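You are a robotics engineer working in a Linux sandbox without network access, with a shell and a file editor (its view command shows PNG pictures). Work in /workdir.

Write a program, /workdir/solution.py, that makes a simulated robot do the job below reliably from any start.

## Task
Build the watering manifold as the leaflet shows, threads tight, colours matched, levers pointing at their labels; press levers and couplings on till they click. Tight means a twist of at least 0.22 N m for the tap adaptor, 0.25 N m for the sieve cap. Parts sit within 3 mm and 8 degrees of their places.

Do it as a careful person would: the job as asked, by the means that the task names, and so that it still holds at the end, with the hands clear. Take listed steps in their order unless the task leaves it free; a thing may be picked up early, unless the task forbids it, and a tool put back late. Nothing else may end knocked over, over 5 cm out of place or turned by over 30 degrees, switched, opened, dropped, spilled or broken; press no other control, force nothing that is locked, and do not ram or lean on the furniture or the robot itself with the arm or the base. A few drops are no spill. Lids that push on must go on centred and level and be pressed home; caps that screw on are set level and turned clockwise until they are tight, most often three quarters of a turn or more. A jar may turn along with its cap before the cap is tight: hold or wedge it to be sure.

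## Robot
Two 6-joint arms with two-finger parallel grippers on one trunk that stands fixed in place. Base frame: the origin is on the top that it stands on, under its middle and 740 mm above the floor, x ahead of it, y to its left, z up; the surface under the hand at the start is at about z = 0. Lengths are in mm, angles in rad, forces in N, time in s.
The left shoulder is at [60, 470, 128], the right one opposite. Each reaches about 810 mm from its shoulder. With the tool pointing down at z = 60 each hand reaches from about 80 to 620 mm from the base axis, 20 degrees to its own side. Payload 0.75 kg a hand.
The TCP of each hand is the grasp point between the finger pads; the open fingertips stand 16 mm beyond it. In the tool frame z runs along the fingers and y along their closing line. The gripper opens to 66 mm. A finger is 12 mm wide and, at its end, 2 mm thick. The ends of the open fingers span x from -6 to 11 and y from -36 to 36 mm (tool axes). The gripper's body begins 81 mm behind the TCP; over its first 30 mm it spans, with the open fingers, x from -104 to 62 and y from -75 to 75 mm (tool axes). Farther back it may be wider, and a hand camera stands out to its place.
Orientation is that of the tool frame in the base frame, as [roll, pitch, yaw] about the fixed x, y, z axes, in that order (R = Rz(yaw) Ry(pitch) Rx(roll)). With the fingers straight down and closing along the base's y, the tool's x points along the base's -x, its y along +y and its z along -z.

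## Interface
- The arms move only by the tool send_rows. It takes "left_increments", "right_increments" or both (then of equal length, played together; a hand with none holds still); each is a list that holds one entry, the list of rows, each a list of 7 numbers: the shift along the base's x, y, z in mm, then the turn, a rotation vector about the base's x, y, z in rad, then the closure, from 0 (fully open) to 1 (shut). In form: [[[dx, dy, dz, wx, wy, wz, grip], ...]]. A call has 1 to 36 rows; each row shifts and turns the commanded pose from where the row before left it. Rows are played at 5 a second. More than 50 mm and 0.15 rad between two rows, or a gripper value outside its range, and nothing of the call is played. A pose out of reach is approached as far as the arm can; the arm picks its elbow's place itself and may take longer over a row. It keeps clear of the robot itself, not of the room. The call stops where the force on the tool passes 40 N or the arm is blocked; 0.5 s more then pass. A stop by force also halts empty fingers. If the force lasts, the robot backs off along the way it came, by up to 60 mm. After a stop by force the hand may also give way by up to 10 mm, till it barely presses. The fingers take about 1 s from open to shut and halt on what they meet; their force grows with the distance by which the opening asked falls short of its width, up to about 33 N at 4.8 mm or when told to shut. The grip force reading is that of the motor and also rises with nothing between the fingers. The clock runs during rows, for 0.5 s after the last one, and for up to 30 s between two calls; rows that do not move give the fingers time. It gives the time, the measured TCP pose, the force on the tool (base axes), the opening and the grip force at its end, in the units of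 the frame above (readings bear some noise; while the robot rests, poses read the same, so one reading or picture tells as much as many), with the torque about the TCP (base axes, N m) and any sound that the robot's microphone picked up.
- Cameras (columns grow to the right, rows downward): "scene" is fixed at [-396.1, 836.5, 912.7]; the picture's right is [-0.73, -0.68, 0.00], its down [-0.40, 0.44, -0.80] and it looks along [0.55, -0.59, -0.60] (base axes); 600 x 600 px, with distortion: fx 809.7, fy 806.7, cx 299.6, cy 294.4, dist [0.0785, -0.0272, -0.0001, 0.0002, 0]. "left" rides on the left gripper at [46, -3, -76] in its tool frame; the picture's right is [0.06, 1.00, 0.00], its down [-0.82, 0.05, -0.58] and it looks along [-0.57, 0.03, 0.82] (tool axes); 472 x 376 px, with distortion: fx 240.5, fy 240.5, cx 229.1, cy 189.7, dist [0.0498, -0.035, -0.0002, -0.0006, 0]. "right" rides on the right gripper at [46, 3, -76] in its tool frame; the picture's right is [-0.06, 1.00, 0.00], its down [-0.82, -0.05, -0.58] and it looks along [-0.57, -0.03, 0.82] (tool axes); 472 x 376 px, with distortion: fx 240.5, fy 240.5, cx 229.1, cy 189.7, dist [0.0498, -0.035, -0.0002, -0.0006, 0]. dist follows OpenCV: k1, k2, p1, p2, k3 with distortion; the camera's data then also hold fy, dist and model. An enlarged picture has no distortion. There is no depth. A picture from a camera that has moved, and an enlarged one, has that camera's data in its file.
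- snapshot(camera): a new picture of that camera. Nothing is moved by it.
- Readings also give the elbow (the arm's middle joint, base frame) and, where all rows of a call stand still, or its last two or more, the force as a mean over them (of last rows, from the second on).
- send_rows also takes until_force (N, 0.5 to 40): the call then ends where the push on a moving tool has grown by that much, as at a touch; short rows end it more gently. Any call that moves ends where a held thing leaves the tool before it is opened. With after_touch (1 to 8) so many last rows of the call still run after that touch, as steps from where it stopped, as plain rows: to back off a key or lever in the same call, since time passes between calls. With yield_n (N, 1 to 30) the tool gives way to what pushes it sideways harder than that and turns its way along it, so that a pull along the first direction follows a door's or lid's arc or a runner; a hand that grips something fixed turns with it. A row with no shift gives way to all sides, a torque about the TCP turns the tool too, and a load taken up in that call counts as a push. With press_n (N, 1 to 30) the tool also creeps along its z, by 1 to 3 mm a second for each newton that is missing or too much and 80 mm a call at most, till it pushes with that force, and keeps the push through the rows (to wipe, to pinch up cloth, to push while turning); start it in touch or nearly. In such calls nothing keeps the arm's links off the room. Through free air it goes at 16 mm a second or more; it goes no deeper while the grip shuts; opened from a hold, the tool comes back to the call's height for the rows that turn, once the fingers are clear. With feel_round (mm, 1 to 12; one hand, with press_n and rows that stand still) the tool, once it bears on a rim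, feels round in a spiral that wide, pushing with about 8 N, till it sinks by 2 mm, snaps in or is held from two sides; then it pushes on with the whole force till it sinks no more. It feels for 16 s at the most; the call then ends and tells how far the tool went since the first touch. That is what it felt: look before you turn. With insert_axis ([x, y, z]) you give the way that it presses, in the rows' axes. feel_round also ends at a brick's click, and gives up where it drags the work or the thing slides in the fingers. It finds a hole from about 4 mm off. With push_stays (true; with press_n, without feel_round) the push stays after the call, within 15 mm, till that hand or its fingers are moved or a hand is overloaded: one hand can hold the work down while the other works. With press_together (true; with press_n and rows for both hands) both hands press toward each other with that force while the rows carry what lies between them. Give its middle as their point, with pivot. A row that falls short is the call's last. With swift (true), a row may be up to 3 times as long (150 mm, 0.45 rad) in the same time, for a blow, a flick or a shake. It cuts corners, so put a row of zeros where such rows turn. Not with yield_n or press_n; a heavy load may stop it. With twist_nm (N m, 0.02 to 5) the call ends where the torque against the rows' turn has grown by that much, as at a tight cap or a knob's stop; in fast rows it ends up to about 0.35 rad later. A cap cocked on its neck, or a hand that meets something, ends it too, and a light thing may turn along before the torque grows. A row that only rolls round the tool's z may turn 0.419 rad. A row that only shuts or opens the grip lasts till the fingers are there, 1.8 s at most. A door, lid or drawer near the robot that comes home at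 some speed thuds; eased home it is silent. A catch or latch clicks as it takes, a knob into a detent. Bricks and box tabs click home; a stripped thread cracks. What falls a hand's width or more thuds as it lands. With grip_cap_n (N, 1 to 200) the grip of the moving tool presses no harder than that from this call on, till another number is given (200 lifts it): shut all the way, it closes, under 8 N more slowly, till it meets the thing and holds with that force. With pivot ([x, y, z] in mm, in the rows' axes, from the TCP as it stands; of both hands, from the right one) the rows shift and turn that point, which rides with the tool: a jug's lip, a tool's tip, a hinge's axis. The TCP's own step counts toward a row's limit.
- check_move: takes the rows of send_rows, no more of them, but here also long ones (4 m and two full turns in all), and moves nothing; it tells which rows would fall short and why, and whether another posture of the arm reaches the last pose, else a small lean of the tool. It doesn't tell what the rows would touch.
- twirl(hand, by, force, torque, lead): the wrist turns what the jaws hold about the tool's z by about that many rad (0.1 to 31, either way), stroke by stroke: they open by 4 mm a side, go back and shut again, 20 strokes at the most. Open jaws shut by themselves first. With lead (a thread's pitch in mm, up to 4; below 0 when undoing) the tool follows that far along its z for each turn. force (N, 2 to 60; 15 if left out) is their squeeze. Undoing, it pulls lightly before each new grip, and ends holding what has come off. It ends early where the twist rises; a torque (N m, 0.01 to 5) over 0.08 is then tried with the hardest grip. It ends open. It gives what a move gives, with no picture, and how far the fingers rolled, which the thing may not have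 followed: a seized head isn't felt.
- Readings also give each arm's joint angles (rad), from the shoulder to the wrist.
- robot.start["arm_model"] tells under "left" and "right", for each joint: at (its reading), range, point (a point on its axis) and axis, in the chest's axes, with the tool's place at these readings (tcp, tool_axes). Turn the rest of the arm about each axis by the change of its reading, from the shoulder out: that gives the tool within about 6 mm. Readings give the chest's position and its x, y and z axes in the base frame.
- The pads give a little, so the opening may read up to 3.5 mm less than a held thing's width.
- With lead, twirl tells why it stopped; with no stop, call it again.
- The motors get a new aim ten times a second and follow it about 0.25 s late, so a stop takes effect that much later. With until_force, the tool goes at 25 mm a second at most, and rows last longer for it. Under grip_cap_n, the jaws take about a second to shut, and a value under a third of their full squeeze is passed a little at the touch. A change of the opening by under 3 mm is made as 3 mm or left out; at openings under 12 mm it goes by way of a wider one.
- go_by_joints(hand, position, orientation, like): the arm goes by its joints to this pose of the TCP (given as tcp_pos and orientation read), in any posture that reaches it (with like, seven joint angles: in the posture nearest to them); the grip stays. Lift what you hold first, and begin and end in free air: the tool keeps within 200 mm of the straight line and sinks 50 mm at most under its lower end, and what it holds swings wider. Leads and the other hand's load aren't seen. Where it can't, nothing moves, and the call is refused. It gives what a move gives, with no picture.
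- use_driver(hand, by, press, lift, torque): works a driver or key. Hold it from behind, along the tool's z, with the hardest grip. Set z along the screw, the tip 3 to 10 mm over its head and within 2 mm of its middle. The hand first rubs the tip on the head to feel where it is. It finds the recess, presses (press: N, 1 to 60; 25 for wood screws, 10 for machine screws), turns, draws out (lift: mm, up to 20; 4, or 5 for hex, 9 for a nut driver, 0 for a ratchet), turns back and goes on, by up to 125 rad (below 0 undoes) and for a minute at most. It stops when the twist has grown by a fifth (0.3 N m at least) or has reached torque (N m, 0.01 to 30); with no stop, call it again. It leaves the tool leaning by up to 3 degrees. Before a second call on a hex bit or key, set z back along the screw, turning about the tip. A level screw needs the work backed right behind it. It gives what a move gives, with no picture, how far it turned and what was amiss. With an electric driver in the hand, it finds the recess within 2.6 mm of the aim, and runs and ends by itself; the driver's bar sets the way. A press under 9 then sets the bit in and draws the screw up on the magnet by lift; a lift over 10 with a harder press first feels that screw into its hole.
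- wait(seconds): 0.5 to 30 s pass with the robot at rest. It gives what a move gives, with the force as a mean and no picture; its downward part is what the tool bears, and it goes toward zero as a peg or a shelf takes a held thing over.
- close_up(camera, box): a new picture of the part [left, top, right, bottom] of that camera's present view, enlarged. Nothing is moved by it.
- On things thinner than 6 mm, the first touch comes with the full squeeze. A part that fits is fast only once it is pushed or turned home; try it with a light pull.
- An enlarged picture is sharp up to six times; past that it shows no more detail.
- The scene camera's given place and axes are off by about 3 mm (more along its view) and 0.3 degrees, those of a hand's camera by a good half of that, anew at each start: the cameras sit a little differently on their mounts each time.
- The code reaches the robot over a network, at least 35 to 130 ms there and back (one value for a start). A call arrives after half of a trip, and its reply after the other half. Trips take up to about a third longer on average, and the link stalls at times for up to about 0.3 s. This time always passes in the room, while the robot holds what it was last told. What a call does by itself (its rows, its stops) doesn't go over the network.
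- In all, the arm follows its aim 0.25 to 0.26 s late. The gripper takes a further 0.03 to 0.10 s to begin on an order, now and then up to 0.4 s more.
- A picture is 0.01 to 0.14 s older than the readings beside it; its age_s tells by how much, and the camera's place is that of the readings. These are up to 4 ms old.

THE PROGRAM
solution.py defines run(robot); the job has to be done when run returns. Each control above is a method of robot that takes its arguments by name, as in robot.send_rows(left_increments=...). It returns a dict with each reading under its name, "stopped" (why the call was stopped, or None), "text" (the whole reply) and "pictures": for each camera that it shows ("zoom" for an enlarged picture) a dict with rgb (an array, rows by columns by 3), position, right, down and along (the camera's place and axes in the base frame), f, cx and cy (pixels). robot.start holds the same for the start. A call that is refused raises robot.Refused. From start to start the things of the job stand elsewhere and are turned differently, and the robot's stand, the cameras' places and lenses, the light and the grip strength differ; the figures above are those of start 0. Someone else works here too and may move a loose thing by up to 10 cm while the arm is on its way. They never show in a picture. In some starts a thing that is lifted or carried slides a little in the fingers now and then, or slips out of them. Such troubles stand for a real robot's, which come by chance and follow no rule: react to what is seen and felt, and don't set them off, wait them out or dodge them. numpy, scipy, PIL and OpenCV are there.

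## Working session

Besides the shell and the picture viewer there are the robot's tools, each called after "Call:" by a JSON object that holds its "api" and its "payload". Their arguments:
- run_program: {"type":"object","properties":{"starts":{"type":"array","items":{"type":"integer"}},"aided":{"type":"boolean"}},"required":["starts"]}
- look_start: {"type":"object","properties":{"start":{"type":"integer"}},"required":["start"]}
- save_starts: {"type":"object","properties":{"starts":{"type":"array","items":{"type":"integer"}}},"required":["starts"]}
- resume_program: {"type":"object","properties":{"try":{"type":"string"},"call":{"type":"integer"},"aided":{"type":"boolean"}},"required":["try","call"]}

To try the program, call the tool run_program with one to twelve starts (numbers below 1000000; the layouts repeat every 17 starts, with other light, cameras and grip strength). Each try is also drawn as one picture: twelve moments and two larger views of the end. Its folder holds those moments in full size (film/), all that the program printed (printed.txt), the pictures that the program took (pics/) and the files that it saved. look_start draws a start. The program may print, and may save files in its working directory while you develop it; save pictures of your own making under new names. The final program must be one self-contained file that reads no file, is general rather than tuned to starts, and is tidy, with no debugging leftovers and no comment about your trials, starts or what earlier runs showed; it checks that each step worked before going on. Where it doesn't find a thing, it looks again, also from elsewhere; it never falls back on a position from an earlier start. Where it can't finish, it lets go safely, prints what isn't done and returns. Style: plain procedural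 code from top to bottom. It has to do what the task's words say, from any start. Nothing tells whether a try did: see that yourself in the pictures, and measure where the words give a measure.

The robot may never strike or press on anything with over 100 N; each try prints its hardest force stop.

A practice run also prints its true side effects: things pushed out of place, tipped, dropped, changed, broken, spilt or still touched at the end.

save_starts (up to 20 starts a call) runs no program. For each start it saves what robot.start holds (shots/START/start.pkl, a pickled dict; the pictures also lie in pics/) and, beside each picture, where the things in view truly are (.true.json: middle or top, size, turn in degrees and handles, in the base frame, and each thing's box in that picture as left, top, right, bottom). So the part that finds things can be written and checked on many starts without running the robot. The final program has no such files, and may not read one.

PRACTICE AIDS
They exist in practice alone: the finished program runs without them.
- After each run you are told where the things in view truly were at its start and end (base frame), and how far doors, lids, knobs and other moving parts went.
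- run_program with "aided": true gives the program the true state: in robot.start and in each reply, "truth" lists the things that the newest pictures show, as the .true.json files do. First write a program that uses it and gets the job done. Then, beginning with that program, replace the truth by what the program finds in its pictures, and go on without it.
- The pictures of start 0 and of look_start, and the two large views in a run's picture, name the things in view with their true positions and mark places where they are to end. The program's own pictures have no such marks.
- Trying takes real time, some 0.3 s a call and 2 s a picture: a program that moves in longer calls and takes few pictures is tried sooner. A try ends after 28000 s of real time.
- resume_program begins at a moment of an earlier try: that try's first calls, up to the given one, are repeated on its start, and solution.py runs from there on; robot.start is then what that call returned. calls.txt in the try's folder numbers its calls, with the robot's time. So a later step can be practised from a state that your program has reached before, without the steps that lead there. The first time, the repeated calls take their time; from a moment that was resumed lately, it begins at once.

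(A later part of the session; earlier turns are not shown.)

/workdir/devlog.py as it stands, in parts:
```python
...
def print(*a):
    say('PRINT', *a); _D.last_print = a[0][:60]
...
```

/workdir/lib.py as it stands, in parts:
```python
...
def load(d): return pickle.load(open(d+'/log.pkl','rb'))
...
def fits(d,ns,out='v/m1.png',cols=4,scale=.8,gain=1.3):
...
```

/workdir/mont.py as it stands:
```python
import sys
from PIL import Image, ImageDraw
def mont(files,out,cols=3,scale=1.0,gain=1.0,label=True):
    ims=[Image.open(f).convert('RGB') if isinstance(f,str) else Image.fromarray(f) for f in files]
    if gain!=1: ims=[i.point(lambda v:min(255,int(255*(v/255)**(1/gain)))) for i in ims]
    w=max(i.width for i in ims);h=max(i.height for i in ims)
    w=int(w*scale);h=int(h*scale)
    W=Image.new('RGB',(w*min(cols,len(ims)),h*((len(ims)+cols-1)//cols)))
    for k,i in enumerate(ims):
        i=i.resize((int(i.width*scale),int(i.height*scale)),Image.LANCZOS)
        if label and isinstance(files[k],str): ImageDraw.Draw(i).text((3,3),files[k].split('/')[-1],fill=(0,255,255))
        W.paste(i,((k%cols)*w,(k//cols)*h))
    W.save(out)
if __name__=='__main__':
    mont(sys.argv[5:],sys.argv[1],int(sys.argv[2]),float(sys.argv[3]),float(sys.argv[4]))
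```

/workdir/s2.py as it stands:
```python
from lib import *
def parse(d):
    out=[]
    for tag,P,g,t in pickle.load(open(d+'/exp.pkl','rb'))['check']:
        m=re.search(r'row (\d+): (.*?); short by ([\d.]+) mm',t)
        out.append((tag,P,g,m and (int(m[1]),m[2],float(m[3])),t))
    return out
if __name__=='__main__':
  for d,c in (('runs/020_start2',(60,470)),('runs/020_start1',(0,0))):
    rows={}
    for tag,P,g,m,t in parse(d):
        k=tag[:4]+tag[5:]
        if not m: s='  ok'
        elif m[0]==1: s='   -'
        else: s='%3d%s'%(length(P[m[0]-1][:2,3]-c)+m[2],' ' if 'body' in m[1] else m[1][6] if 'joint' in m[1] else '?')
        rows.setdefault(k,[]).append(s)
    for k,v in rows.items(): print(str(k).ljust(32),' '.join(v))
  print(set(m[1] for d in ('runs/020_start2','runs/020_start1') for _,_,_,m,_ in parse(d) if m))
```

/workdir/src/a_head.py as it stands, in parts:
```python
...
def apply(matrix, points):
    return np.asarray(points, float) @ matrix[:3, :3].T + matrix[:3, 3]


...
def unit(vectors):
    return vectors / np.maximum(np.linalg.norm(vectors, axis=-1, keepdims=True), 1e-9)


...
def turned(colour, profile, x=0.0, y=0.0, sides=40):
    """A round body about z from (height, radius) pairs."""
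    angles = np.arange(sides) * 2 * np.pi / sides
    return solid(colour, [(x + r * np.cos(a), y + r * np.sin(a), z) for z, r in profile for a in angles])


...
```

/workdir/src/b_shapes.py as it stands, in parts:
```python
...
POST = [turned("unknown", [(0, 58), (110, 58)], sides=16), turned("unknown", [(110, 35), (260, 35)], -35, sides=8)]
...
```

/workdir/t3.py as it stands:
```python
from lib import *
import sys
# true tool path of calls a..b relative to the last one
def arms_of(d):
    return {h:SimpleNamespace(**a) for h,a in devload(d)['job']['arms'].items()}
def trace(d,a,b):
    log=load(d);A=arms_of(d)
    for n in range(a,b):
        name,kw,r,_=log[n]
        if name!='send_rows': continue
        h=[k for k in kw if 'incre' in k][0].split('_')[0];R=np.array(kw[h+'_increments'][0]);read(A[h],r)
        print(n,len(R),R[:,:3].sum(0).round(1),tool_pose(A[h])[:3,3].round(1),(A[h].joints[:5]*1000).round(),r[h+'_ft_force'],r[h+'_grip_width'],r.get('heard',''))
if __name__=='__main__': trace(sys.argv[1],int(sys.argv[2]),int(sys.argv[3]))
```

```bash
cd /workdir && export OMP_NUM_THREADS=1 && cat > s3.py <<'EOF'
from s2 import *
def hand_balls(opening):
    balls = []
    for back in (1, 5, 10, 16, 24, 34, 46, 61, 78):
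        radius, spread = min(1 + 0.215 * back, 14), min(back, 61)
        balls += [(x, side * (opening / 2 + radius), 16 - back, 1.1 * radius) for side in (-1, 1)
                  for x in np.linspace(-6 - 0.41 * spread + radius, 6 + 0.27 * spread - radius, 3)]
    balls += [(x, y, -88, 18) for x in (-14, 10) for y in np.linspace(-60, 60, 7)] + [(47, 0, -85, 16)]
    balls += [(x, y, z, 16) for x, z in ((-99, -110), (-80, -120), (-58, -126)) for y in (-12, 12)]
    return np.array(balls + [(-10, 0, z, 36) for z in (-120, -150, -180, -200)])
def gap2(P,R,solids):
    return min(((P@s['planes'][:,:3].T+s['planes'][:,3]).max(1)-R).min() for s in solids)
def limits(d,c):
    out=[]
    for tag,P,g,m,t in parse(d):
        if m and m[0]>1 and 'body' in m[1]:
            T=P[m[0]-1].copy();T[:2,3]-=c;T[:2,3]+=unit(T[:2,3])*m[2];B=hand_balls(tag[5] if len(tag)>5 else 66)
            out.append((tag,apply(T,B[:,:3]),B[:,3],T))
    return out
if __name__=='__main__':
  for d,c,S in (('runs/020_start2',(60,470),[turned('',[(0,119),(88,119)])]),('runs/020_start1',(0,0),POST)):
    rows={}
    for tag,P,R,T in limits(d,c): rows.setdefault(tag[:4]+tag[5:],[]).append('%4.1f:%3.0f'%(tag[4],gap2(P,R,S)))
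    for k,v in rows.items(): print(str(k).ljust(32),' '.join(v))
EOF
python3 s3.py
```

```text
('foot', 18, -1.75, 0, 66)       -1.0:  0 -0.5: -1  0.0: -1  0.5: -1  1.0: -2  1.5: -6  2.0: -6  2.5: -6
('foot', 18, -1.75, 0.25, 66)    -1.0: -1 -0.5:  0  0.0: -3  0.5:-11  1.0: -3  1.5: -8  2.0: -8  2.5: -8
('foot', 18, -1.75, 0.5, 66)     -1.0: -4 -0.5: -6  0.0:-10  0.5:-16  1.0: -8  1.5: -6  2.0: -6  2.5: -8
('foot', 18, -0.7, 0, 66)        -2.0: -1 -1.5: -2 -1.0:  0 -0.5: -2  0.0: -1  0.5: -1  1.0:  0  1.5: -2  2.0: -1  2.5: -7
('foot', 18, -0.7, 0.25, 66)     -2.0: -3 -1.5: -4 -1.0:  4 -0.5: -3  0.0: -0  0.5:  2  1.0:  4  1.5: -5  2.0: -3  2.5: -9
('foot', 18, -0.7, 0.5, 66)      -2.0: -1 -1.5: -1 -1.0: -1 -0.5: -6  0.0: -8  0.5: -3  1.0:  1  1.5: -2  2.0: -2  2.5: -8
('foot', 30, -1.75, 0, 66)       -1.0:  1 -0.5:  1  0.0:  1  0.5:-10  1.0: -2  1.5: -7  2.0: -6  2.5: -6
('foot', 30, -1.75, 0.25, 66)    -1.0: -2 -0.5:  0  0.0: -3  0.5:-11  1.0: -4  1.5: -8  2.0: -8  2.5: -8
('foot', 30, -1.75, 0.5, 66)     -1.0: -3 -0.5: -3  0.0: -6  0.5:-12  1.0: -7  1.5: -5  2.0: -6  2.5: -8
('foot', 30, -0.7, 0, 66)        -2.0: -2 -1.5: -4 -1.0:  5 -0.5: -2  0.0:  3  0.5:  4  1.0:  6  1.5: -5  2.0: -1  2.5: -7
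('foot', 30, -0.7, 0.25, 66)     -2.0: -3 -1.5: -4 -1.0: -0 -0.5: -5  0.0:  0  0.5: -1  1.0:  2  1.5: -5  2.0: -3  2.5:-10
('foot', 30, -0.7, 0.5, 66)      -2.0: -1 -1.5:  1 -1.0:  1 -0.5: -4  0.0: -4  0.5:  0  1.0:  2  1.5: -0  2.0: -2  2.5: -7
('foot', 55, -1.75, 0, 66)       -1.0: -3 -0.5: -4  0.0: -5  0.5:-15  1.0: -5  1.5: -5  2.0: -4  2.5: -6
('foot', 55, -1.75, 0.25, 66)    -1.0: -4 -0.5: -5  0.0: -2  0.5:-12  1.0: -6  1.5: -6  2.0: -5  2.5: -7
('foot', 55, -1.75, 0.5, 66)     -1.0: -3 -0.5: -1  0.0: -1  0.5: -9  1.0: -6  1.5: -5  2.0: -6  2.5: -7
('foot', 55, -0.7, 0, 66)        -2.0: -3 -1.5: -3 -1.0: -3 -0.5: -8  0.0: -3  0.5: -3  1.0: -3  1.5: -3  2.0: -3  2.5:-10
('foot', 55, -0.7, 0.25, 66)     -2.0: -5 -1.5: -4 -1.0: -3 -0.5: -5  0.0:  2  0.5: -1  1.0: -1  1.5: -5  2.0: -5  2.5: -9
('foot', 55, -0.7, 0.5, 66)      -2.0: -0 -1.5:  1 -1.0:  1 -0.5: -1  0.0:  2  0.5:  2  1.0:  3  1.5: -0  2.0: -2  2.5: -6
('foot', 90, -1.75, 0, 66)       -1.0: -3 -0.5: -3  0.0: -3  0.5: -9  1.0: -6  1.5: -4  2.0: -5  2.5: -6
('foot', 90, -1.75, 0.25, 66)    -1.0: -3 -0.5: -1  0.0: -2  0.5: -8  1.0: -6  1.5: -5  2.0: -5  2.5: -7
('foot', 90, -1.75, 0.5, 66)     -1.0: -0 -0.5: -1  0.0: -1  0.5: -4  1.0: -0  1.5:  4  2.0:  1  2.5: -3
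('foot', 90, -0.7, 0, 66)        -2.0: -3 -1.5: -3 -1.0: -3 -0.5: -4  0.0: -2  0.5: -2  1.0: -1  1.5: -3  2.0: -5  2.5: -7
('foot', 90, -0.7, 0.25, 66)     -2.0: -2 -1.5: -1 -1.0: -0 -0.5: -2  0.0:  2  0.5:  2  1.0:  1  1.5: -2  2.0: -4  2.5: -6
('foot', 90, -0.7, 0.5, 66)      -2.0:  1 -1.5:  4 -1.0: -0 -0.5: -5  0.0:  2  0.5: -3  1.0: -0  1.5:  4  2.0:  1  2.5: -5
('foot', 18, -1.75, 0, 32)       -1.0: -0 -0.5: -1  0.0: -1  0.5: -1  1.0: -1  1.5: -7  2.0: -8  2.5: -5
('foot', 18, -1.75, 0.25, 32)    -1.0: -2 -0.5:  1  0.0: -2  0.5: -7  1.0: -3  1.5: -8  2.0: -9  2.5: -8
('foot', 18, -1.75, 0.5, 32)     -1.0: -6 -0.5: -6  0.0: -9  0.5:-11  1.0: -7  1.5: -7  2.0: -8  2.5: -9
('foot', 18, -0.7, 0, 32)        -2.0: -1 -1.5: -3 -1.0:  0 -0.5: -1  0.0: -1  0.5: -1  1.0:  0  1.5: -3  2.0: -0  2.5: -4
('foot', 18, -0.7, 0.25, 32)     -2.0: -2 -1.5: -4 -1.0:  3 -0.5:  2  0.0:  3  0.5:  5  1.0:  3  1.5: -5  2.0: -2  2.5: -5
('foot', 18, -0.7, 0.5, 32)      -2.0: -2 -1.5: -2 -1.0: -0 -0.5: -4  0.0: -6  0.5: -1  1.0: -0  1.5: -3  2.0: -1  2.5: -5
('foot', 30, -1.75, 0, 32)       -1.0: -0 -0.5:  3  0.0:  1  0.5: -6  1.0: -1  1.5: -8  2.0: -8  2.5: -5
('foot', 30, -1.75, 0.25, 32)    -1.0: -2 -0.5:  1  0.0: -2  0.5: -7  1.0: -3  1.5: -8  2.0: -9  2.5: -8
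('foot', 30, -1.75, 0.5, 32)     -1.0: -5 -0.5: -5  0.0: -7  0.5: -8  1.0: -7  1.5: -7  2.0: -8  2.5: -9
('foot', 30, -0.7, 0, 32)        -2.0: -1 -1.5: -4 -1.0:  5 -0.5:  3  0.0:  3  0.5:  6  1.0:  4  1.5: -6  2.0: -1  2.5: -4
('foot', 30, -0.7, 0.25, 32)     -2.0: -2 -1.5: -4 -1.0:  2 -0.5:  1  0.0:  2  0.5:  3  1.0:  2  1.5: -5  2.0: -2  2.5: -7
('foot', 30, -0.7, 0.5, 32)      -2.0: -2 -1.5: -1 -1.0: -0 -0.5: -1  0.0: -2  0.5:  1  1.0:  1  1.5: -2  2.0: -1  2.5: -5
('foot', 55, -1.75, 0, 32)       -1.0: -3 -0.5: -3  0.0: -4  0.5:-11  1.0: -4  1.5: -5  2.0: -6  2.5: -5
('foot', 55, -1.75, 0.25, 32)    -1.0: -4 -0.5: -4  0.0: -3  0.5:-10  1.0: -6  1.5: -7  2.0: -8  2.5: -9
('foot', 55, -1.75, 0.5, 32)     -1.0: -3 -0.5: -2  0.0: -1  0.5: -4  1.0: -5  1.5: -5  2.0: -7  2.5: -7
('foot', 55, -0.7, 0, 32)        -2.0: -3 -1.5: -3 -1.0: -3 -0.5: -4  0.0: -3  0.5: -3  1.0: -3  1.5: -4  2.0: -3  2.5: -6
('foot', 55, -0.7, 0.25, 32)     -2.0: -5 -1.5: -3 -1.0: -1 -0.5: -3  0.0:  3  0.5: -1  1.0: -1  1.5: -4  2.0: -5  2.5: -7
('foot', 55, -0.7, 0.5, 32)      -2.0: -1 -1.5:  0 -1.0:  3 -0.5:  1  0.0:  4  0.5:  3  1.0:  3  1.5:  0  2.0: -1  2.5: -3
('foot', 90, -1.75, 0, 32)       -1.0: -3 -0.5: -3  0.0: -3  0.5: -6  1.0: -4  1.5: -4  2.0: -6  2.5: -7
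('foot', 90, -1.75, 0.25, 32)    -1.0: -4 -0.5: -2  0.0: -3  0.5: -5  1.0: -5  1.5: -5  2.0: -6  2.5: -7
('foot', 90, -1.75, 0.5, 32)     -1.0: -3 -0.5: -2  0.0: -1  0.5: -4  1.0: -4  1.5: -4  2.0: -5  2.5: -6
('foot', 90, -0.7, 0, 32)        -2.0: -3 -1.5: -3 -1.0: -3 -0.5: -3  0.0:  0  0.5: -1  1.0: -3  1.5: -3  2.0: -3  2.5: -6
('foot', 90, -0.7, 0.25, 32)     -2.0: -2 -1.5: -2 -1.0: -0 -0.5:  1  0.0:  3  0.5:  2  1.0:  1  1.5: -2  2.0: -3  2.5: -5
('foot', 90, -0.7, 0.5, 32)      -2.0: -2 -1.5: -2 -1.0: -2 -0.5:  0  0.0:  4  0.5:  2  1.0: -2  1.5: -3  2.0: -3  2.5: -3
('post', 25, 0.0, 0)             -3.0:  4 -2.5:-19 -2.0:-15 -1.5:-15 -1.0:-15 -0.5:-16  0.0:-16  0.5:-16
('post', 25, 0.0, 0.3)           -3.0: -3 -2.5:-15 -2.0:-13 -1.5:-10 -1.0: -6 -0.5: -8  0.5: -8
('post', 25, 0.0, 0.66)          -2.5: -6 -2.0: -4 -1.5: -3 -1.0: -2 -0.5: -1  0.0: -5  0.5: -2
('post', 25, 0.8, 0)             -3.0:-19 -2.5:  1 -2.0:  1 -1.5:-19 -1.0:-15 -0.5:-15  0.0:-15  0.5:-16
('post', 25, 0.8, 0.3)           -3.0:-14 -2.5: -5 -2.0:-12 -1.5:-14 -1.0:-11 -0.5: -8  0.0: -5  0.5: -7
('post', 25, 0.8, 0.66)          -3.0: -7 -2.5: -8 -2.0: -7 -1.5: -5 -1.0: -4 -0.5: -1  0.0:  0  0.5: -3
('post', 25, 1.5, 0)             -3.0:-15 -2.5:-18 -2.0:-11 -1.5: -1 -1.0:-19 -0.5:-16  0.0:-15  0.5:-15
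('post', 25, 1.5, 0.3)           -3.0: -9 -2.5:-15 -2.0:-13 -1.5: -4 -1.0:-14 -0.5:-13  0.0: -9  0.5: -5
('post', 25, 1.5, 0.66)          -2.5: -4 -2.0: -7 -1.5: -7
('post', 80, 0.0, 0)             -3.0:-13 -2.5:-28 -2.0:-24 -1.5:-23 -1.0:-21  0.0: -4
('post', 80, 0.0, 0.3)           -3.0:-21 -2.0:-24 -1.5:-24 -1.0:-23
('post', 80, 0.0, 0.66)          -2.0:-23 -1.5:-22 -1.0:-21
('post', 80, 0.8, 0)             -3.0:-17 -2.5:-13 -1.5:-25 -1.0:-22 -0.5:-21  0.0:-22  0.5:-10
('post', 80, 0.8, 0.3)           -2.5:-19 -1.5:-27 -1.0:-24 -0.5:-23  0.0:-21
('post', 80, 0.8, 0.66)          -1.5:-25 -1.0:-22 -0.5:-22  0.0:-21
('post', 80, 1.5, 0)             -3.0:-21 -2.5:-13 -2.0:-14 -1.5:-13 -1.0:-20 -0.5:-15  0.0:-16  0.5:-21
('post', 80, 1.5, 0.3)           -3.0:-24 -2.5:-26 -2.0:-18 -1.0:-26 -0.5:-24  0.0:-24  0.5:-22
('post', 80, 1.5, 0.66)          -3.0:-22 -2.5:-25 -0.5:-23  0.0:-22  0.5:-21
('post', 150, 0.0, 0)            -3.0:-16
('post', 150, 0.8, 0)            -3.0:-16 -2.5:-16 -1.5:-23 -1.0:-23 -0.5:-14
('post', 150, 1.5, 0)            -3.0:-19 -2.5: -5 -2.0:-16 -1.0:-18 -0.5:-20  0.0:-17  0.5:-14
('post', 150, 1.5, 0.3)          -2.5:  1 -2.0:  5 -1.0:-15 -0.5:-19  0.0:-13
('post', 270, 1.5, 0)            -3.0:  5 -2.5: 28
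```

```bash
cd /workdir && export OMP_NUM_THREADS=1 && grep -h "press_home" runs/019_start*/say.txt | cut -c1-200; sed -n '/\[11[89][0-9] /p;/\[12[0-4][0-9] /p' runs/019_start9/say.txt | cut -c1-260; python3 t3.py runs/019_start9 1200 1216
```

```text
[1164 1353s] press_home [1.2, 7.0, 11.9, 13.9, 18.1, (21.3, 'snap'), 0.9, 0.8]
[1207 1397s] press_home [0.9, 6.5, 8.4, 14.9, 15.2, (20.3, 'snap'), 6.4, 1.8]
[1246 1438s] press_home [0.9, 0.7, 6.7, 13.1, 16.5, (19.7, 'snap'), 8.9, 1.1]
[1293 1485s] press_home [0.6, 5.3, 9.3, 13.2, 18.4, (20.6, 'snap'), 6.8, 0.8]
[1432 1664s] press_home [-1.1, 4.7, 7.1, 12.7, 17.4, (21.4, 'snap'), 5.4, 1.6]
[1502 1744s] press_home [5.5, 6.8, 13.2, 15.8, 19.4, (21.4, 'snap'), 2.1, 2.4]
[1588 1842s] press_home [8.1, 11.1, 15.9, 18.0, 19.4, (24.1, 'snap'), 1.8, -0.2]
[1675 1937s] press_home [6.1, 14.1, 13.8, 14.9, 18.8, (24.4, 'snap'), 1.7, -0.3]
[1119 1408s] press_home [-1.8, 8.7, 8.7, 16.2, 19.4, (21.0, 'snap'), 1.2, -0.5]
[1161 1461s] press_home [1.2, -0.1, 0.9, 1.2, 9.6, (13.2, 'snap'), 4.8, 2.6]
[1204 1511s] press_home [1.4, 2.2, 6.8, 11.3, 15.4, (16.0, 'snap'), 6.5, 1.0]
[1292 1608s] press_home [1.0, 7.9, 11.2, 14.6, 15.8, (18.8, 'snap'), 3.5, -0.7]
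[1383 1728s] press_home [1.6, 12.0, 8.8, 15.7, 17.0, (24.4, 'snap'), 1.8, 0.4]
[1470 1839s] press_home [3.2, 10.4, 8.0, 10.9, 13.8, (16.2, 'snap'), 0.2, -1.5]
[1557 1945s] press_home [5.8, 13.1, 10.9, 14.6, 16.9, (17.7, 'snap'), 5.5, 0.9]
[1627 2033s] press_home [0.5, 10.6, 11.8, 17.5, 19.0, (22.7, 'snap'), 4.0, 1.3]
[1266 1495s] press_home [2.1, 8.4, 15.0, 20.6, 23.6, (20.2, 'snap'), 2.9, -0.5]
[1121 1362s] press_home [1.0, 2.8, 4.5, 8.7, 13.4, (14.1, 'snap'), 6.1, 2.1]
[1178 1421s] press_home [11.4, 9.7, 11.6, 16.7, 17.6, (19.6, 'snap'), -0.5, 0.5]
[1220 1466s] press_home [2.0, 1.1, 11.6, 15.7, 18.1, (20.2, 'snap'), 3.0, 1.2]
[1308 1571s] press_home [1.0, 1.4, 2.5, 8.0, 12.0, (15.4, 'snap'), 3.6, 1.5]
[1466 1785s] press_home [0.9, 2.0, 6.8, 8.9, 15.0, (18.1, 'snap'), 6.3, 1.2]
[1539 1873s] press_home [5.1, 4.7, 9.4, 11.7, 19.8, (17.6, 'snap'), 4.6, 1.4]
[1062 1300s] press_home [2.3, 6.5, 6.8, 14.7, 15.4, (20.4, 'snap'), 1.8, -0.3]
[1104 1346s] press_home [3.9, 7.3, 12.0, 16.4, 17.6, (20.8, 'snap'), 8.1, -0.5]
[1170 1420s] press_home [2.3, 1.6, 11.5, 14.0, 16.3, (20.5, 'snap'), 3.7, 1.0]
[1232 1489s] press_home [1.1, 1.5, 2.4, 9.0, 10.1, (14.1, 'snap'), 5.3, 1.0]
[1328 1616s] press_home [9.3, 9.4, 9.4, 15.8, 18.2, (18.1, 'snap'), 1.1, 0.7]
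[1398 1702s] press_home [-0.7, 1.3, 11.8, 9.8, 17.7, (19.5, 'snap'), 3.3, 0.4]
[1482 1817s] press_home [0.6, 9.7, 6.1, 12.1, 14.2, (17.5, 'snap'), 0.5, 0.8]
[1575 1931s] press_home [2.5, 10.9, 12.0, 14.4, 17.4, (24.2, 'snap'), 3.8, 0.5]
[1170 1360s] press_home [5.0, 12.8, 12.0, 17.8, 18.0, (20.4, 'snap'), 0.7, 0.3]
[1266 1454s] press_home [2.4, 9.1, 14.0, 15.9, 18.3, (23.1, 'snap'), 2.7, 0.8]
[1308 1497s] press_home [3.0, 7.3, 13.9, 16.6, 21.4, (20.6, 'snap'), 1.1, 0.9]
[1380 1573s] press_home [1.4, 5.4, 10.4, 13.1, 15.1, (17.1, 'snap'), -0.7, 0.3]
[1478 1695s] press_home [5.4, 6.2, 10.1, 11.6, 17.7, (20.0, 'snap'), 4.7, 1.8]
[1544 1766s] press_home [1.3, 1.9, 8.5, 11.0, 16.1, (15.9, 'snap'), 0.7, -0.5]
[1634 1874s] press_home [0.3, 4.1, 11.4, 16.0, 16.7, (18.2, 'snap'), 10.8, 0.4]
[1725 1984s] press_home [1.7, 3.8, 6.8, 13.3, 16.7, (17.2, 'snap'), 3.0, 0.8]
[1181 1374s] pick right [ 456.93 -106.86   -0.56] w 19.1 q [ 0.81  0.67  1.28 -0.23  1.09  1.21]
[1183 1375s] look_in_hand   True [ 2.62  0.18 19.83] [-0.25 -0.   -0.97] 0.97
[1185 1378s] look_in_hand   True [ 3.04 -0.24 20.15] [-0.26 -0.01 -0.97] 0.99
[1187 1379s] look_in_hand   True [ 2.67 -0.04 20.42] [-0.26 -0.   -0.97] 0.99
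[1188 1379s] sight_seat   [-0.07 -0.53 -0.89] 0.67
[1197 1388s] sink   h 1.7 [-64.69  32.56  36.02] off [0.27 0.54] 13.6
[1206 1398s] sink   h 1.0  off [0.4 0.3] 13.3
[1213 1404s]    !! stopped in row 2 (right hand): the force on the tool passed its limit at 42 N (the readings are from after the stop); the commanded pose is now the measured one
[1213 1404s] PRINT lever of the yellow outlet: the right arm stopped: stopped in row 2 (right hand): the force on the tool passed its limit at 42 N (the readings are from after the stop); the commanded pose is now the measured one
[1216 1408s] recover []
[1216 1408s] choose ===== lever of the yellow outlet [292.04 -60.59  36.02] {'left': [0.0, -0.25, 0.25], 'right': [0.0, -0.25, 0.25]}
[1227 1418s] pick right [291.31 -60.37  37.18] w 19.1 q [1.04 0.47 1.46 0.02 1.2  1.12]
[1234 1425s] comes_off True -1.8
[1236 1426s] look_in_hand   True [ 0.3  -0.14 21.08] [ 0.01 -0.01 -1.  ] 0.91
[1238 1427s] look_in_hand   True [-0.   -0.22 21.77] [ 0.01 -0.   -1.  ] 0.91
[1240 1428s] look_in_hand   True [-0.1  -0.21 21.55] [ 0.01 -0.   -1.  ] 0.9
[1241 1428s] sight_seat   [-0.04 -0.35 -0.42] 0.8
1200 4 [-12.6   3.6  53.4] [277.4 -58.8  94.6] [1176.  350. 1560. -245. 1144.] [0.8, 0.6, -2.0] 32.0 
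1201 3 [ 11.3  -5.6 -36.5] [287.6 -59.4  74.7] [1153.  382. 1579. -246. 1085.] [0.5, 0.0, 2.3] 32.0 
1202 2 [ 0.2 -1.  -2.5] [287.2 -60.4  71.6] [1152.  383. 1590. -247. 1074.] [-0.6, 0.8, 1.6] 32.0 
1203 1 [0. 0. 0.] [288.9 -61.5  70.8] [1153.  384. 1593. -260. 1071.] [-0.1, 1.5, 1.3] 0.0 
1204 2 [-0.6  1.1 -2.2] [288.  -60.9  69.2] [1153.  387. 1594. -255. 1068.] [-0.8, -1.3, 2.9] 0.0 
1205 2 [-0.3  0.2 -1.9] [288.5 -60.5  69.1] [1152.  387. 1593. -254. 1066.] [-1.1, -1.1, 4.3] 0.0 
1206 2 [-1.3 -2.1 -4.6] [288.2 -60.4  68.4] [1151.  384. 1601. -253. 1055.] [-0.9, -0.4, 13.3] 0.0 
1207 2 [-7.  -2.8 -6.2] [288.4 -61.4  68.4] [1145.  383. 1600. -239. 1058.] [2.9, 0.9, 12.9] 0.0 
1208 2 [-2.7 -1.1 -4. ] [288.4 -61.6  68.4] [1144.  384. 1597. -235. 1061.] [3.0, 0.6, 16.4] 0.0 
1209 2 [-2.7 -1.1 -3.9] [288.5 -61.7  68.3] [1142.  385. 1595. -229. 1063.] [5.6, 2.2, 18.9] 0.0 
1210 2 [-2.7 -1.1 -4. ] [288.8 -61.8  68.2] [1136.  384. 1595. -214. 1062.] [5.9, 3.4, 23.3] 0.0 
1211 2 [-2.8 -1.1 -3.8] [288.8 -61.9  68.2] [1134.  384. 1595. -210. 1062.] [6.4, 2.9, 25.7] 0.0 
1212 2 [-2.8 -1.1 -3.8] [289.  -62.   68.1] [1129.  384. 1594. -197. 1061.] [8.4, 4.5, 32.0] 0.0 
1213 2 [-2.8 -1.2 -3.8] [288.8 -61.9  68.5] [1127.  383. 1594. -192. 1061.] [0.1, -0.9, 3.0] 0.4 
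1214 3 [0. 0. 0.] [289.  -61.8  68.8] [1127.  383. 1592. -192. 1063.] [-0.8, -2.1, 1.4] 0.4 
1215 1 [ 0. -0.  0.] [289.  -61.3  68.7] [1128.  382. 1595. -193. 1057.] [1.1, 3.1, 1.1] 25.4 
```

```bash
cd /workdir && for s in 1 2 5 6 9 11; do echo "--- $s"; grep -h "PRINT\|!!" runs/019_start$s/say.txt | cut -c1-170 | grep -v "coupling of the \(blue\|orange\) outlet: the"; done; grep -h " sink " runs/019_start*/say.txt | wc -l
```

```text
--- 1
[457 529s]    !! left hand out of reach, approached as far as the arm can: row 2 (row 2: the arm would meet the robot's body; short by 7.0 mm and 0.0 rad)
[457 529s] PRINT adaptor of the red outlet: the left arm stopped: out of reach
[466 537s]    !! left hand out of reach, approached as far as the arm can: row 1 (row 1: the arm would meet the robot's body; short by 5.0 mm and 0.0 rad)
[466 537s] PRINT adaptor of the red outlet: the left arm stopped: out of reach
[475 546s]    !! left hand out of reach, approached as far as the arm can: row 1 (row 1: the arm would meet the robot's body; short by 5.0 mm and 0.017 rad)
[475 546s] PRINT adaptor of the red outlet: the left arm stopped: out of reach
[484 555s]    !! left hand out of reach, approached as far as the arm can: row 1 (row 1: the arm would meet the robot's body; short by 6.0 mm and 0.0 rad)
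[484 555s] PRINT adaptor of the red outlet: the left arm stopped: out of reach
[1320 1524s] PRINT coupling of the red outlet: the fingers closed to 0.0 mm on the coupling
[1334 1544s] PRINT coupling of the red outlet: the fingers closed to 0.0 mm on the coupling
[1678 1940s] PRINT The manifold is built.
--- 2
[171 187s] PRINT sieve: the sieve is no longer where it was
[486 544s] PRINT valve of the blue outlet: the valve is not seen as it should be in the hand
[1058 1243s] PRINT adaptor of the orange outlet: the adaptor is no longer where it was
[1268 1495s] PRINT lever of the yellow outlet: no way is clear to take the lever
[1271 1498s] PRINT lever of the yellow outlet: no way is clear to take the lever
[1271 1498s] PRINT lever of the yellow outlet: no way is clear to take the lever
[1271 1498s] PRINT lever of the yellow outlet: no way is clear to take the lever
[1271 1498s] PRINT lever of the yellow outlet: no way is clear to take the lever
[1271 1498s] PRINT lever of the yellow outlet: no way is clear to take the lever
[1271 1498s] PRINT lever of the yellow outlet: no way is clear to take the lever
[1271 1498s] PRINT lever of the yellow outlet: no way is clear to take the lever
[1272 1505s] PRINT Not done: lever of the yellow outlet, lever of the blue outlet, lever of the orange outlet, coupling of the red outlet, coupling of the yellow outlet, 
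--- 5
[121 175s] PRINT sieve: the sieve sits badly in the hand
[1584 1941s]    !! stopped in row 5 (left hand): the force on the tool passed its limit at 49 N (the readings are from after the stop); the commanded pose is now the meas
[1592 1950s]    !! stopped in row 5 (left hand): the force on the tool passed its limit at 50 N (the readings are from after the stop); the commanded pose is now the meas
[1630 2015s]    !! stopped in row 5 (left hand): the force on the tool passed its limit at 49 N (the readings are from after the stop); the commanded pose is now the meas
[1658 2060s] PRINT Not done: coupling of the orange outlet, coupling of the red outlet
--- 6
[120 175s] PRINT sieve: the sieve sits badly in the hand
[723 895s] PRINT adaptor of the yellow outlet: the adaptor is no longer where it was
[1109 1349s] PRINT lever of the orange outlet: the lever is not home
[1427 1747s] PRINT coupling of the yellow outlet: the coupling is no longer where it was
[1578 1934s] PRINT The manifold is built.
--- 9
[389 454s] PRINT valve of the blue outlet: the valve is not seen as it should be in the hand
[1213 1404s]    !! stopped in row 2 (right hand): the force on the tool passed its limit at 42 N (the readings are from after the stop); the commanded pose is now the mea
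[1213 1404s] PRINT lever of the yellow outlet: the right arm stopped: stopped in row 2 (right hand): the force on the tool passed its limit at 42 N (the readings are from
[1728 1987s] PRINT The manifold is built.
--- 11
[611 774s] PRINT adaptor of the yellow outlet: the adaptor is no longer where it was
[1630 2037s] PRINT The manifold is built.
210
```

```bash
cd /workdir && export OMP_NUM_THREADS=1 && sed -n '/\[4[6-9][0-9] /p' runs/019_start2/say.txt | cut -c1-200; echo; sed -n '/\[3[7-9][0-9] /p' runs/019_start9/say.txt | cut -c1-200; echo; sed -n '/\[1\(0[6-9]\|1[0-3]\)[0-9] /p' runs/019_start6/say.txt | cut -c1-200;  python3 -c "
from lib import *
import shutil
ims=[]
for d,ns in (('runs/019_start2',range(470,487)),('runs/019_start9',range(378,390)),('runs/019_start6',range(1100,1110))):
    log=load(d);ns=[n for n in ns if log[n][0]=='close_up'][-4:];fits(d,ns);ims.append(cv2.imread('v/m1.png'))
cv2.imwrite('v/m1.png',np.vstack([cv2.resize(i,ims[0].shape[1::-1]) for i in ims]))
"
```

```text
[461 513s] look_in_hand   True [ 0.59  1.12 32.1 ] [-0.  0. -1.] 0.84
[465 517s] sink   h -0.1 [-161.27  243.01   -0.08] off [ 1.12 -0.52] 7.1
[468 521s] put_down [150.    -0.01   0.01]
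[480 538s] pick right [153.13   0.11  -1.71] w 19.6 q [1.38 0.53 1.46 0.   1.17 1.34]
[482 540s] look_in_hand   True [-0.89 -0.09 30.04] [ 0.01 -0.   -1.  ] 0.86
[484 543s] look_in_hand   True [-0.81 -0.65 30.36] [ 0.01  0.   -1.  ] 0.95
[486 544s] look_in_hand   False [-0.81 -0.65 30.36] [ 0.01  0.   -1.  ] 0.66
[486 544s] PRINT valve of the blue outlet: the valve is not seen as it should be in the hand
[489 550s] look_in_hand   True [-1.87 -0.63 30.88] [ 0.01 -0.   -1.  ] 0.95
[494 555s] sink   h -0.8 [ 87.03 -81.95  -0.8 ] off [0.54 0.35] 8.4
[497 559s] put_down [ 400. -325.   -0.]

[371 431s] put_down [149.99  -0.02   0.01]
[383 449s] pick right [149.62  -0.93  -0.48] w 19.1 q [1.37 0.53 1.47 0.02 1.14 1.42]
[385 450s] look_in_hand   True [ 0.22 -0.31 30.8 ] [-0.  0. -1.] 0.85
[387 453s] look_in_hand   True [ 0.69 -0.02 30.75] [-0.01  0.   -1.  ] 0.92
[389 454s] look_in_hand   False [ 0.69 -0.02 30.75] [-0.01  0.   -1.  ] 0.66
[389 454s] PRINT valve of the blue outlet: the valve is not seen as it should be in the hand
[392 458s] look_in_hand   True [ 0.16 -0.22 30.98] [-0.  0. -1.] 0.86
[396 462s] sink   h 0.1 [  17.96 -181.58    0.1 ] off [0.24 0.84] 14.7
[399 465s] put_down [ 375. -275.   -0.]

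[1062 1300s] press_home [2.3, 6.5, 6.8, 14.7, 15.4, (20.4, 'snap'), 1.8, -0.3]
[1063 1300s] sight_seat   [ 0.19 -0.17 -0.43] 0.81
[1064 1300s] sight_seated lever of the blue outlet [-0.2   0.06  0.22] [-0. -0. -0.] 0.97
[1064 1300s] choose ===== lever of the orange outlet [ 191.77 -277.62   -0.89] {'left': [0.0, -0.25, 0.25], 'right': [0.0, -0.25, 0.25]}
[1071 1309s] pick right [ 194.34 -277.76    0.98] w 19.2 q [ 0.92 -0.14  2.49  0.06  0.82  0.63]
[1073 1310s] look_in_hand   True [-0.77  0.35 20.71] [ 0.01 -0.   -1.  ] 0.93
[1075 1316s] look_in_hand   True [-0.89 -1.06 20.43] [ 0.01 -0.   -1.  ] 0.99
[1077 1318s] look_in_hand   True [-0.78 -0.78 20.62] [ 0.01 -0.   -1.  ] 0.97
[1078 1318s] sight_seat   [ 0.42  0.16 -0.14] 0.6
[1086 1326s] sink   h 2.1 [-63.67 -97.49  37.2 ] off [ 0.82 -0.18] 7.8
[1097 1338s] sink   h -2.0  off [1.18 1.03] 7.3
[1104 1346s] press_home [3.9, 7.3, 12.0, 16.4, 17.6, (20.8, 'snap'), 8.1, -0.5]
[1105 1346s] sight_seat   [ 0.12 -0.07 -0.48] 0.7
[1106 1346s] sight_seated lever of the orange outlet [ 0.62 -0.18  1.82] [-0.    0.   -0.02] 0.99
[1108 1349s] sight_seat   [ 0.06  0.3  -0.18] 0.72
[1109 1349s] sight_seated lever of the orange outlet [ 0.35 -0.39  1.9 ] [ 0.    0.   -0.02] 0.95
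[1109 1349s] PRINT lever of the orange outlet: the lever is not home
[1109 1349s] recover []
[1109 1349s] choose ===== lever of the orange outlet [289.97 -37.76  37.1 ] {'left': [0.0, -0.25, 0.25], 'right': [0.0, -0.25, 0.25]}
[1120 1364s] pick right [290.26 -37.38  36.33] w 19.2 q [1.04 0.54 1.36 0.05 1.27 0.98]
[1123 1367s] comes_off False -0.4
[1124 1367s] sight_seat   [0.88 0.06 0.69] 0.83
[1128 1371s] sight_seat   [0.66 0.06 0.56] 0.79
[1129 1371s] sight_seated lever of the orange outlet [-0.16 -0.04  0.2 ] [ 0.   -0.   -0.02] 0.99
[1129 1371s] choose ===== lever of the yellow outlet [206.8  -66.46  -1.15] {'left': [0.0, -0.25, 0.25]}
```

View /workdir/v/m1.png

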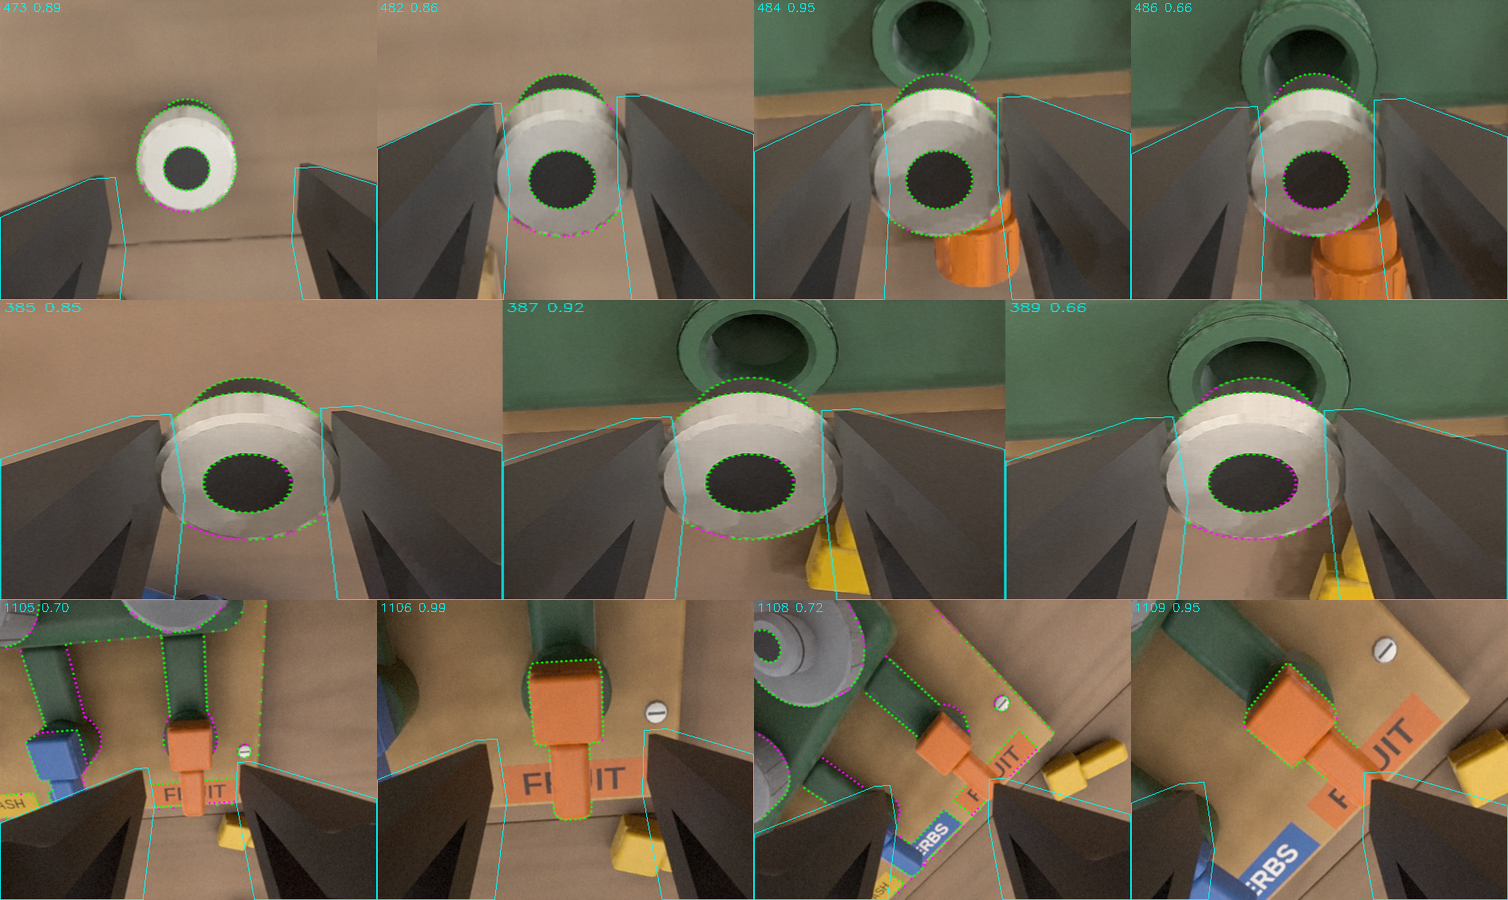

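```bash
cd /workdir && export OMP_NUM_THREADS=1 && cat > s4.py <<'EOF'
import re,sys,numpy as np
for f in sys.argv[1:]:
    last=None;n=0;name=''
    for l in open(f):
        if ' choose ' in l: name=l.split('=====')[1].split('[')[0]
        if ' pick ' in l or 'grip_anew' in l: last=None;n+=' pick ' in l
        if 'look_in_hand' in l:
            v=np.array([float(x) for x in re.findall(r'-?\d+\.\d*(?:e-?\d+)?',l.split('look_in_hand')[1])])
            if last is not None and (abs(v[:3]-last[:3]).max()>1.6 or abs(v[3:6]-last[3:6]).max()>.04) or 'False' in l: print(f.split('/')[1],name,l.split(']')[0],'False' in l,last[:6] if last is not None else '',v)
            last=v
    print(f,n,'picks')
EOF
python3 s4.py runs/019*/say.txt; cat runs/019_start2/printed.txt | tail -5 | cut -c1-300;  grep -il "slip\|slid" runs/*/calls.txt runs/*/printed.txt | head
```

```text
019_start1  coupling of the yellow outlet  [1448 1686s True [10.9   0.51 17.73 -0.79 -0.   -0.61] [10.9   0.51 17.73 -0.79 -0.   -0.61  0.54]
019_start1  coupling of the yellow outlet  [1468 1706s True  [ 4.630e+00 -1.000e-02  2.388e+01 -2.400e-01 -1.000e-02 -9.700e-01
  5.100e-01]
019_start1  coupling of the blue outlet  [1533 1782s True [ 1.051e+01  1.200e-01  1.731e+01 -7.900e-01 -1.000e-02 -6.200e-01] [ 1.051e+01  1.200e-01  1.731e+01 -7.900e-01 -1.000e-02 -6.200e-01
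  2.800e-01]
019_start1  coupling of the orange outlet  [1624 1884s True [ 1.132e+01  1.040e+00  1.813e+01 -7.900e-01 -1.000e-02 -6.100e-01] [ 1.132e+01  1.040e+00  1.813e+01 -7.900e-01 -1.000e-02 -6.100e-01
  5.100e-01]
runs/019_start1/say.txt 29 picks
019_start11  lever of the blue outlet  [1066 1344s False [-2.900e+00 -1.403e+01  1.928e+01  3.700e-01  1.000e-02 -9.300e-01] [ -2.1  -13.8   21.12   0.24   0.    -0.97   0.95]
019_start11  coupling of the blue outlet  [1328 1664s True [ 9.03  1.78 18.12 -0.8   0.   -0.61] [ 9.03  1.78 18.12 -0.8   0.   -0.61  0.56]
019_start11  coupling of the orange outlet  [1505 1886s True [10.87  0.43 19.03 -0.79  0.   -0.61] [10.87  0.43 19.03 -0.79  0.   -0.61  0.48]
runs/019_start11/say.txt 30 picks
019_start2  valve of the blue outlet  [486 544s True [-8.100e-01 -6.500e-01  3.036e+01  1.000e-02  0.000e+00 -1.000e+00] [-8.100e-01 -6.500e-01  3.036e+01  1.000e-02  0.000e+00 -1.000e+00
  6.600e-01]
019_start2  lever of the red outlet  [1237 1466s False [-1.7  -0.13 22.01  0.25 -0.   -0.97] [-5.14 -0.1  23.84  0.24 -0.   -0.97  0.74]
019_start2  lever of the red outlet  [1239 1467s False [-5.14 -0.1  23.84  0.24 -0.   -0.97] [-6.550e+00  1.000e-02  2.615e+01  3.000e-01 -0.000e+00 -9.500e-01
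  6.800e-01]
runs/019_start2/say.txt 18 picks
019_start5  lever of the red outlet  [1261 1523s False [-1.2  -0.5  20.72 -0.    0.   -1.  ] [-3.360e+00 -8.000e-02  2.352e+01  5.000e-02  1.000e-02 -1.000e+00
  7.000e-01]
019_start5  lever of the red outlet  [1284 1544s False [-3.890e+00 -1.900e-01  2.308e+01  5.000e-02  1.000e-02 -1.000e+00] [-2.090e+00 -2.800e-01  2.229e+01  6.000e-02  1.000e-02 -1.000e+00
  8.500e-01]
019_start5  coupling of the yellow outlet  [1483 1810s True [10.54 -0.59 17.78 -0.79  0.   -0.61] [10.54 -0.59 17.78 -0.79  0.   -0.61  0.55]
runs/019_start5/say.txt 24 picks
019_start6  lever of the red outlet  [1187 1446s False [-3.77  0.43 22.16  0.25  0.   -0.97] [-4.68  0.03 24.13  0.21  0.   -0.98  0.81]
019_start6  coupling of the blue outlet  [1267 1545s True [11.28  0.03 18.5  -0.8   0.   -0.61] [11.28  0.03 18.5  -0.8   0.   -0.61  0.56]
019_start6  coupling of the orange outlet  [1343 1640s False [10.37 -0.77 17.32 -0.79 -0.   -0.61] [ 7.860e+00 -3.600e-01  1.767e+01 -7.900e-01 -1.000e-02 -6.100e-01
  7.500e-01]
019_start6  coupling of the orange outlet  [1366 1669s True [-4.9   0.25 24.55  0.24  0.   -0.97] [-4.9   0.25 24.55  0.24  0.   -0.97  0.59]
019_start6  coupling of the yellow outlet  [1415 1725s True [ 1.017e+01  2.400e-01  1.822e+01 -7.900e-01 -1.000e-02 -6.100e-01] [ 1.017e+01  2.400e-01  1.822e+01 -7.900e-01 -1.000e-02 -6.100e-01
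  6.100e-01]
runs/019_start6/say.txt 28 picks
019_start9  valve of the blue outlet  [389 454s True [ 6.900e-01 -2.000e-02  3.075e+01 -1.000e-02  0.000e+00 -1.000e+00] [ 6.900e-01 -2.000e-02  3.075e+01 -1.000e-02  0.000e+00 -1.000e+00
  6.600e-01]
runs/019_start9/say.txt 33 picks
Not done: lever of the yellow outlet, lever of the blue outl
```

```bash
cd /workdir && export OMP_NUM_THREADS=1 && python3 -c "
from lib import *
ims=[]
for d,ns in (('runs/019_start1',[1446,1448,1468,1533]),('runs/019_start1',[1531,1624,1622,1466]),('runs/019_start11',[1064,1066,1328,1505]),('runs/019_start2',[1235,1237,1239,1240]),('runs/019_start5',[1259,1261,1284,1483])):
    log=load(d);ns=[n for n in ns if log[n][0]=='close_up'];ns=(ns*4)[:4];fits(d,ns);ims.append(cv2.imread('v/m1.png'))
cv2.imwrite('v/m1.png',np.vstack([cv2.resize(i,ims[0].shape[1::-1]) for i in ims]))
"
```

```text
(no output)
```

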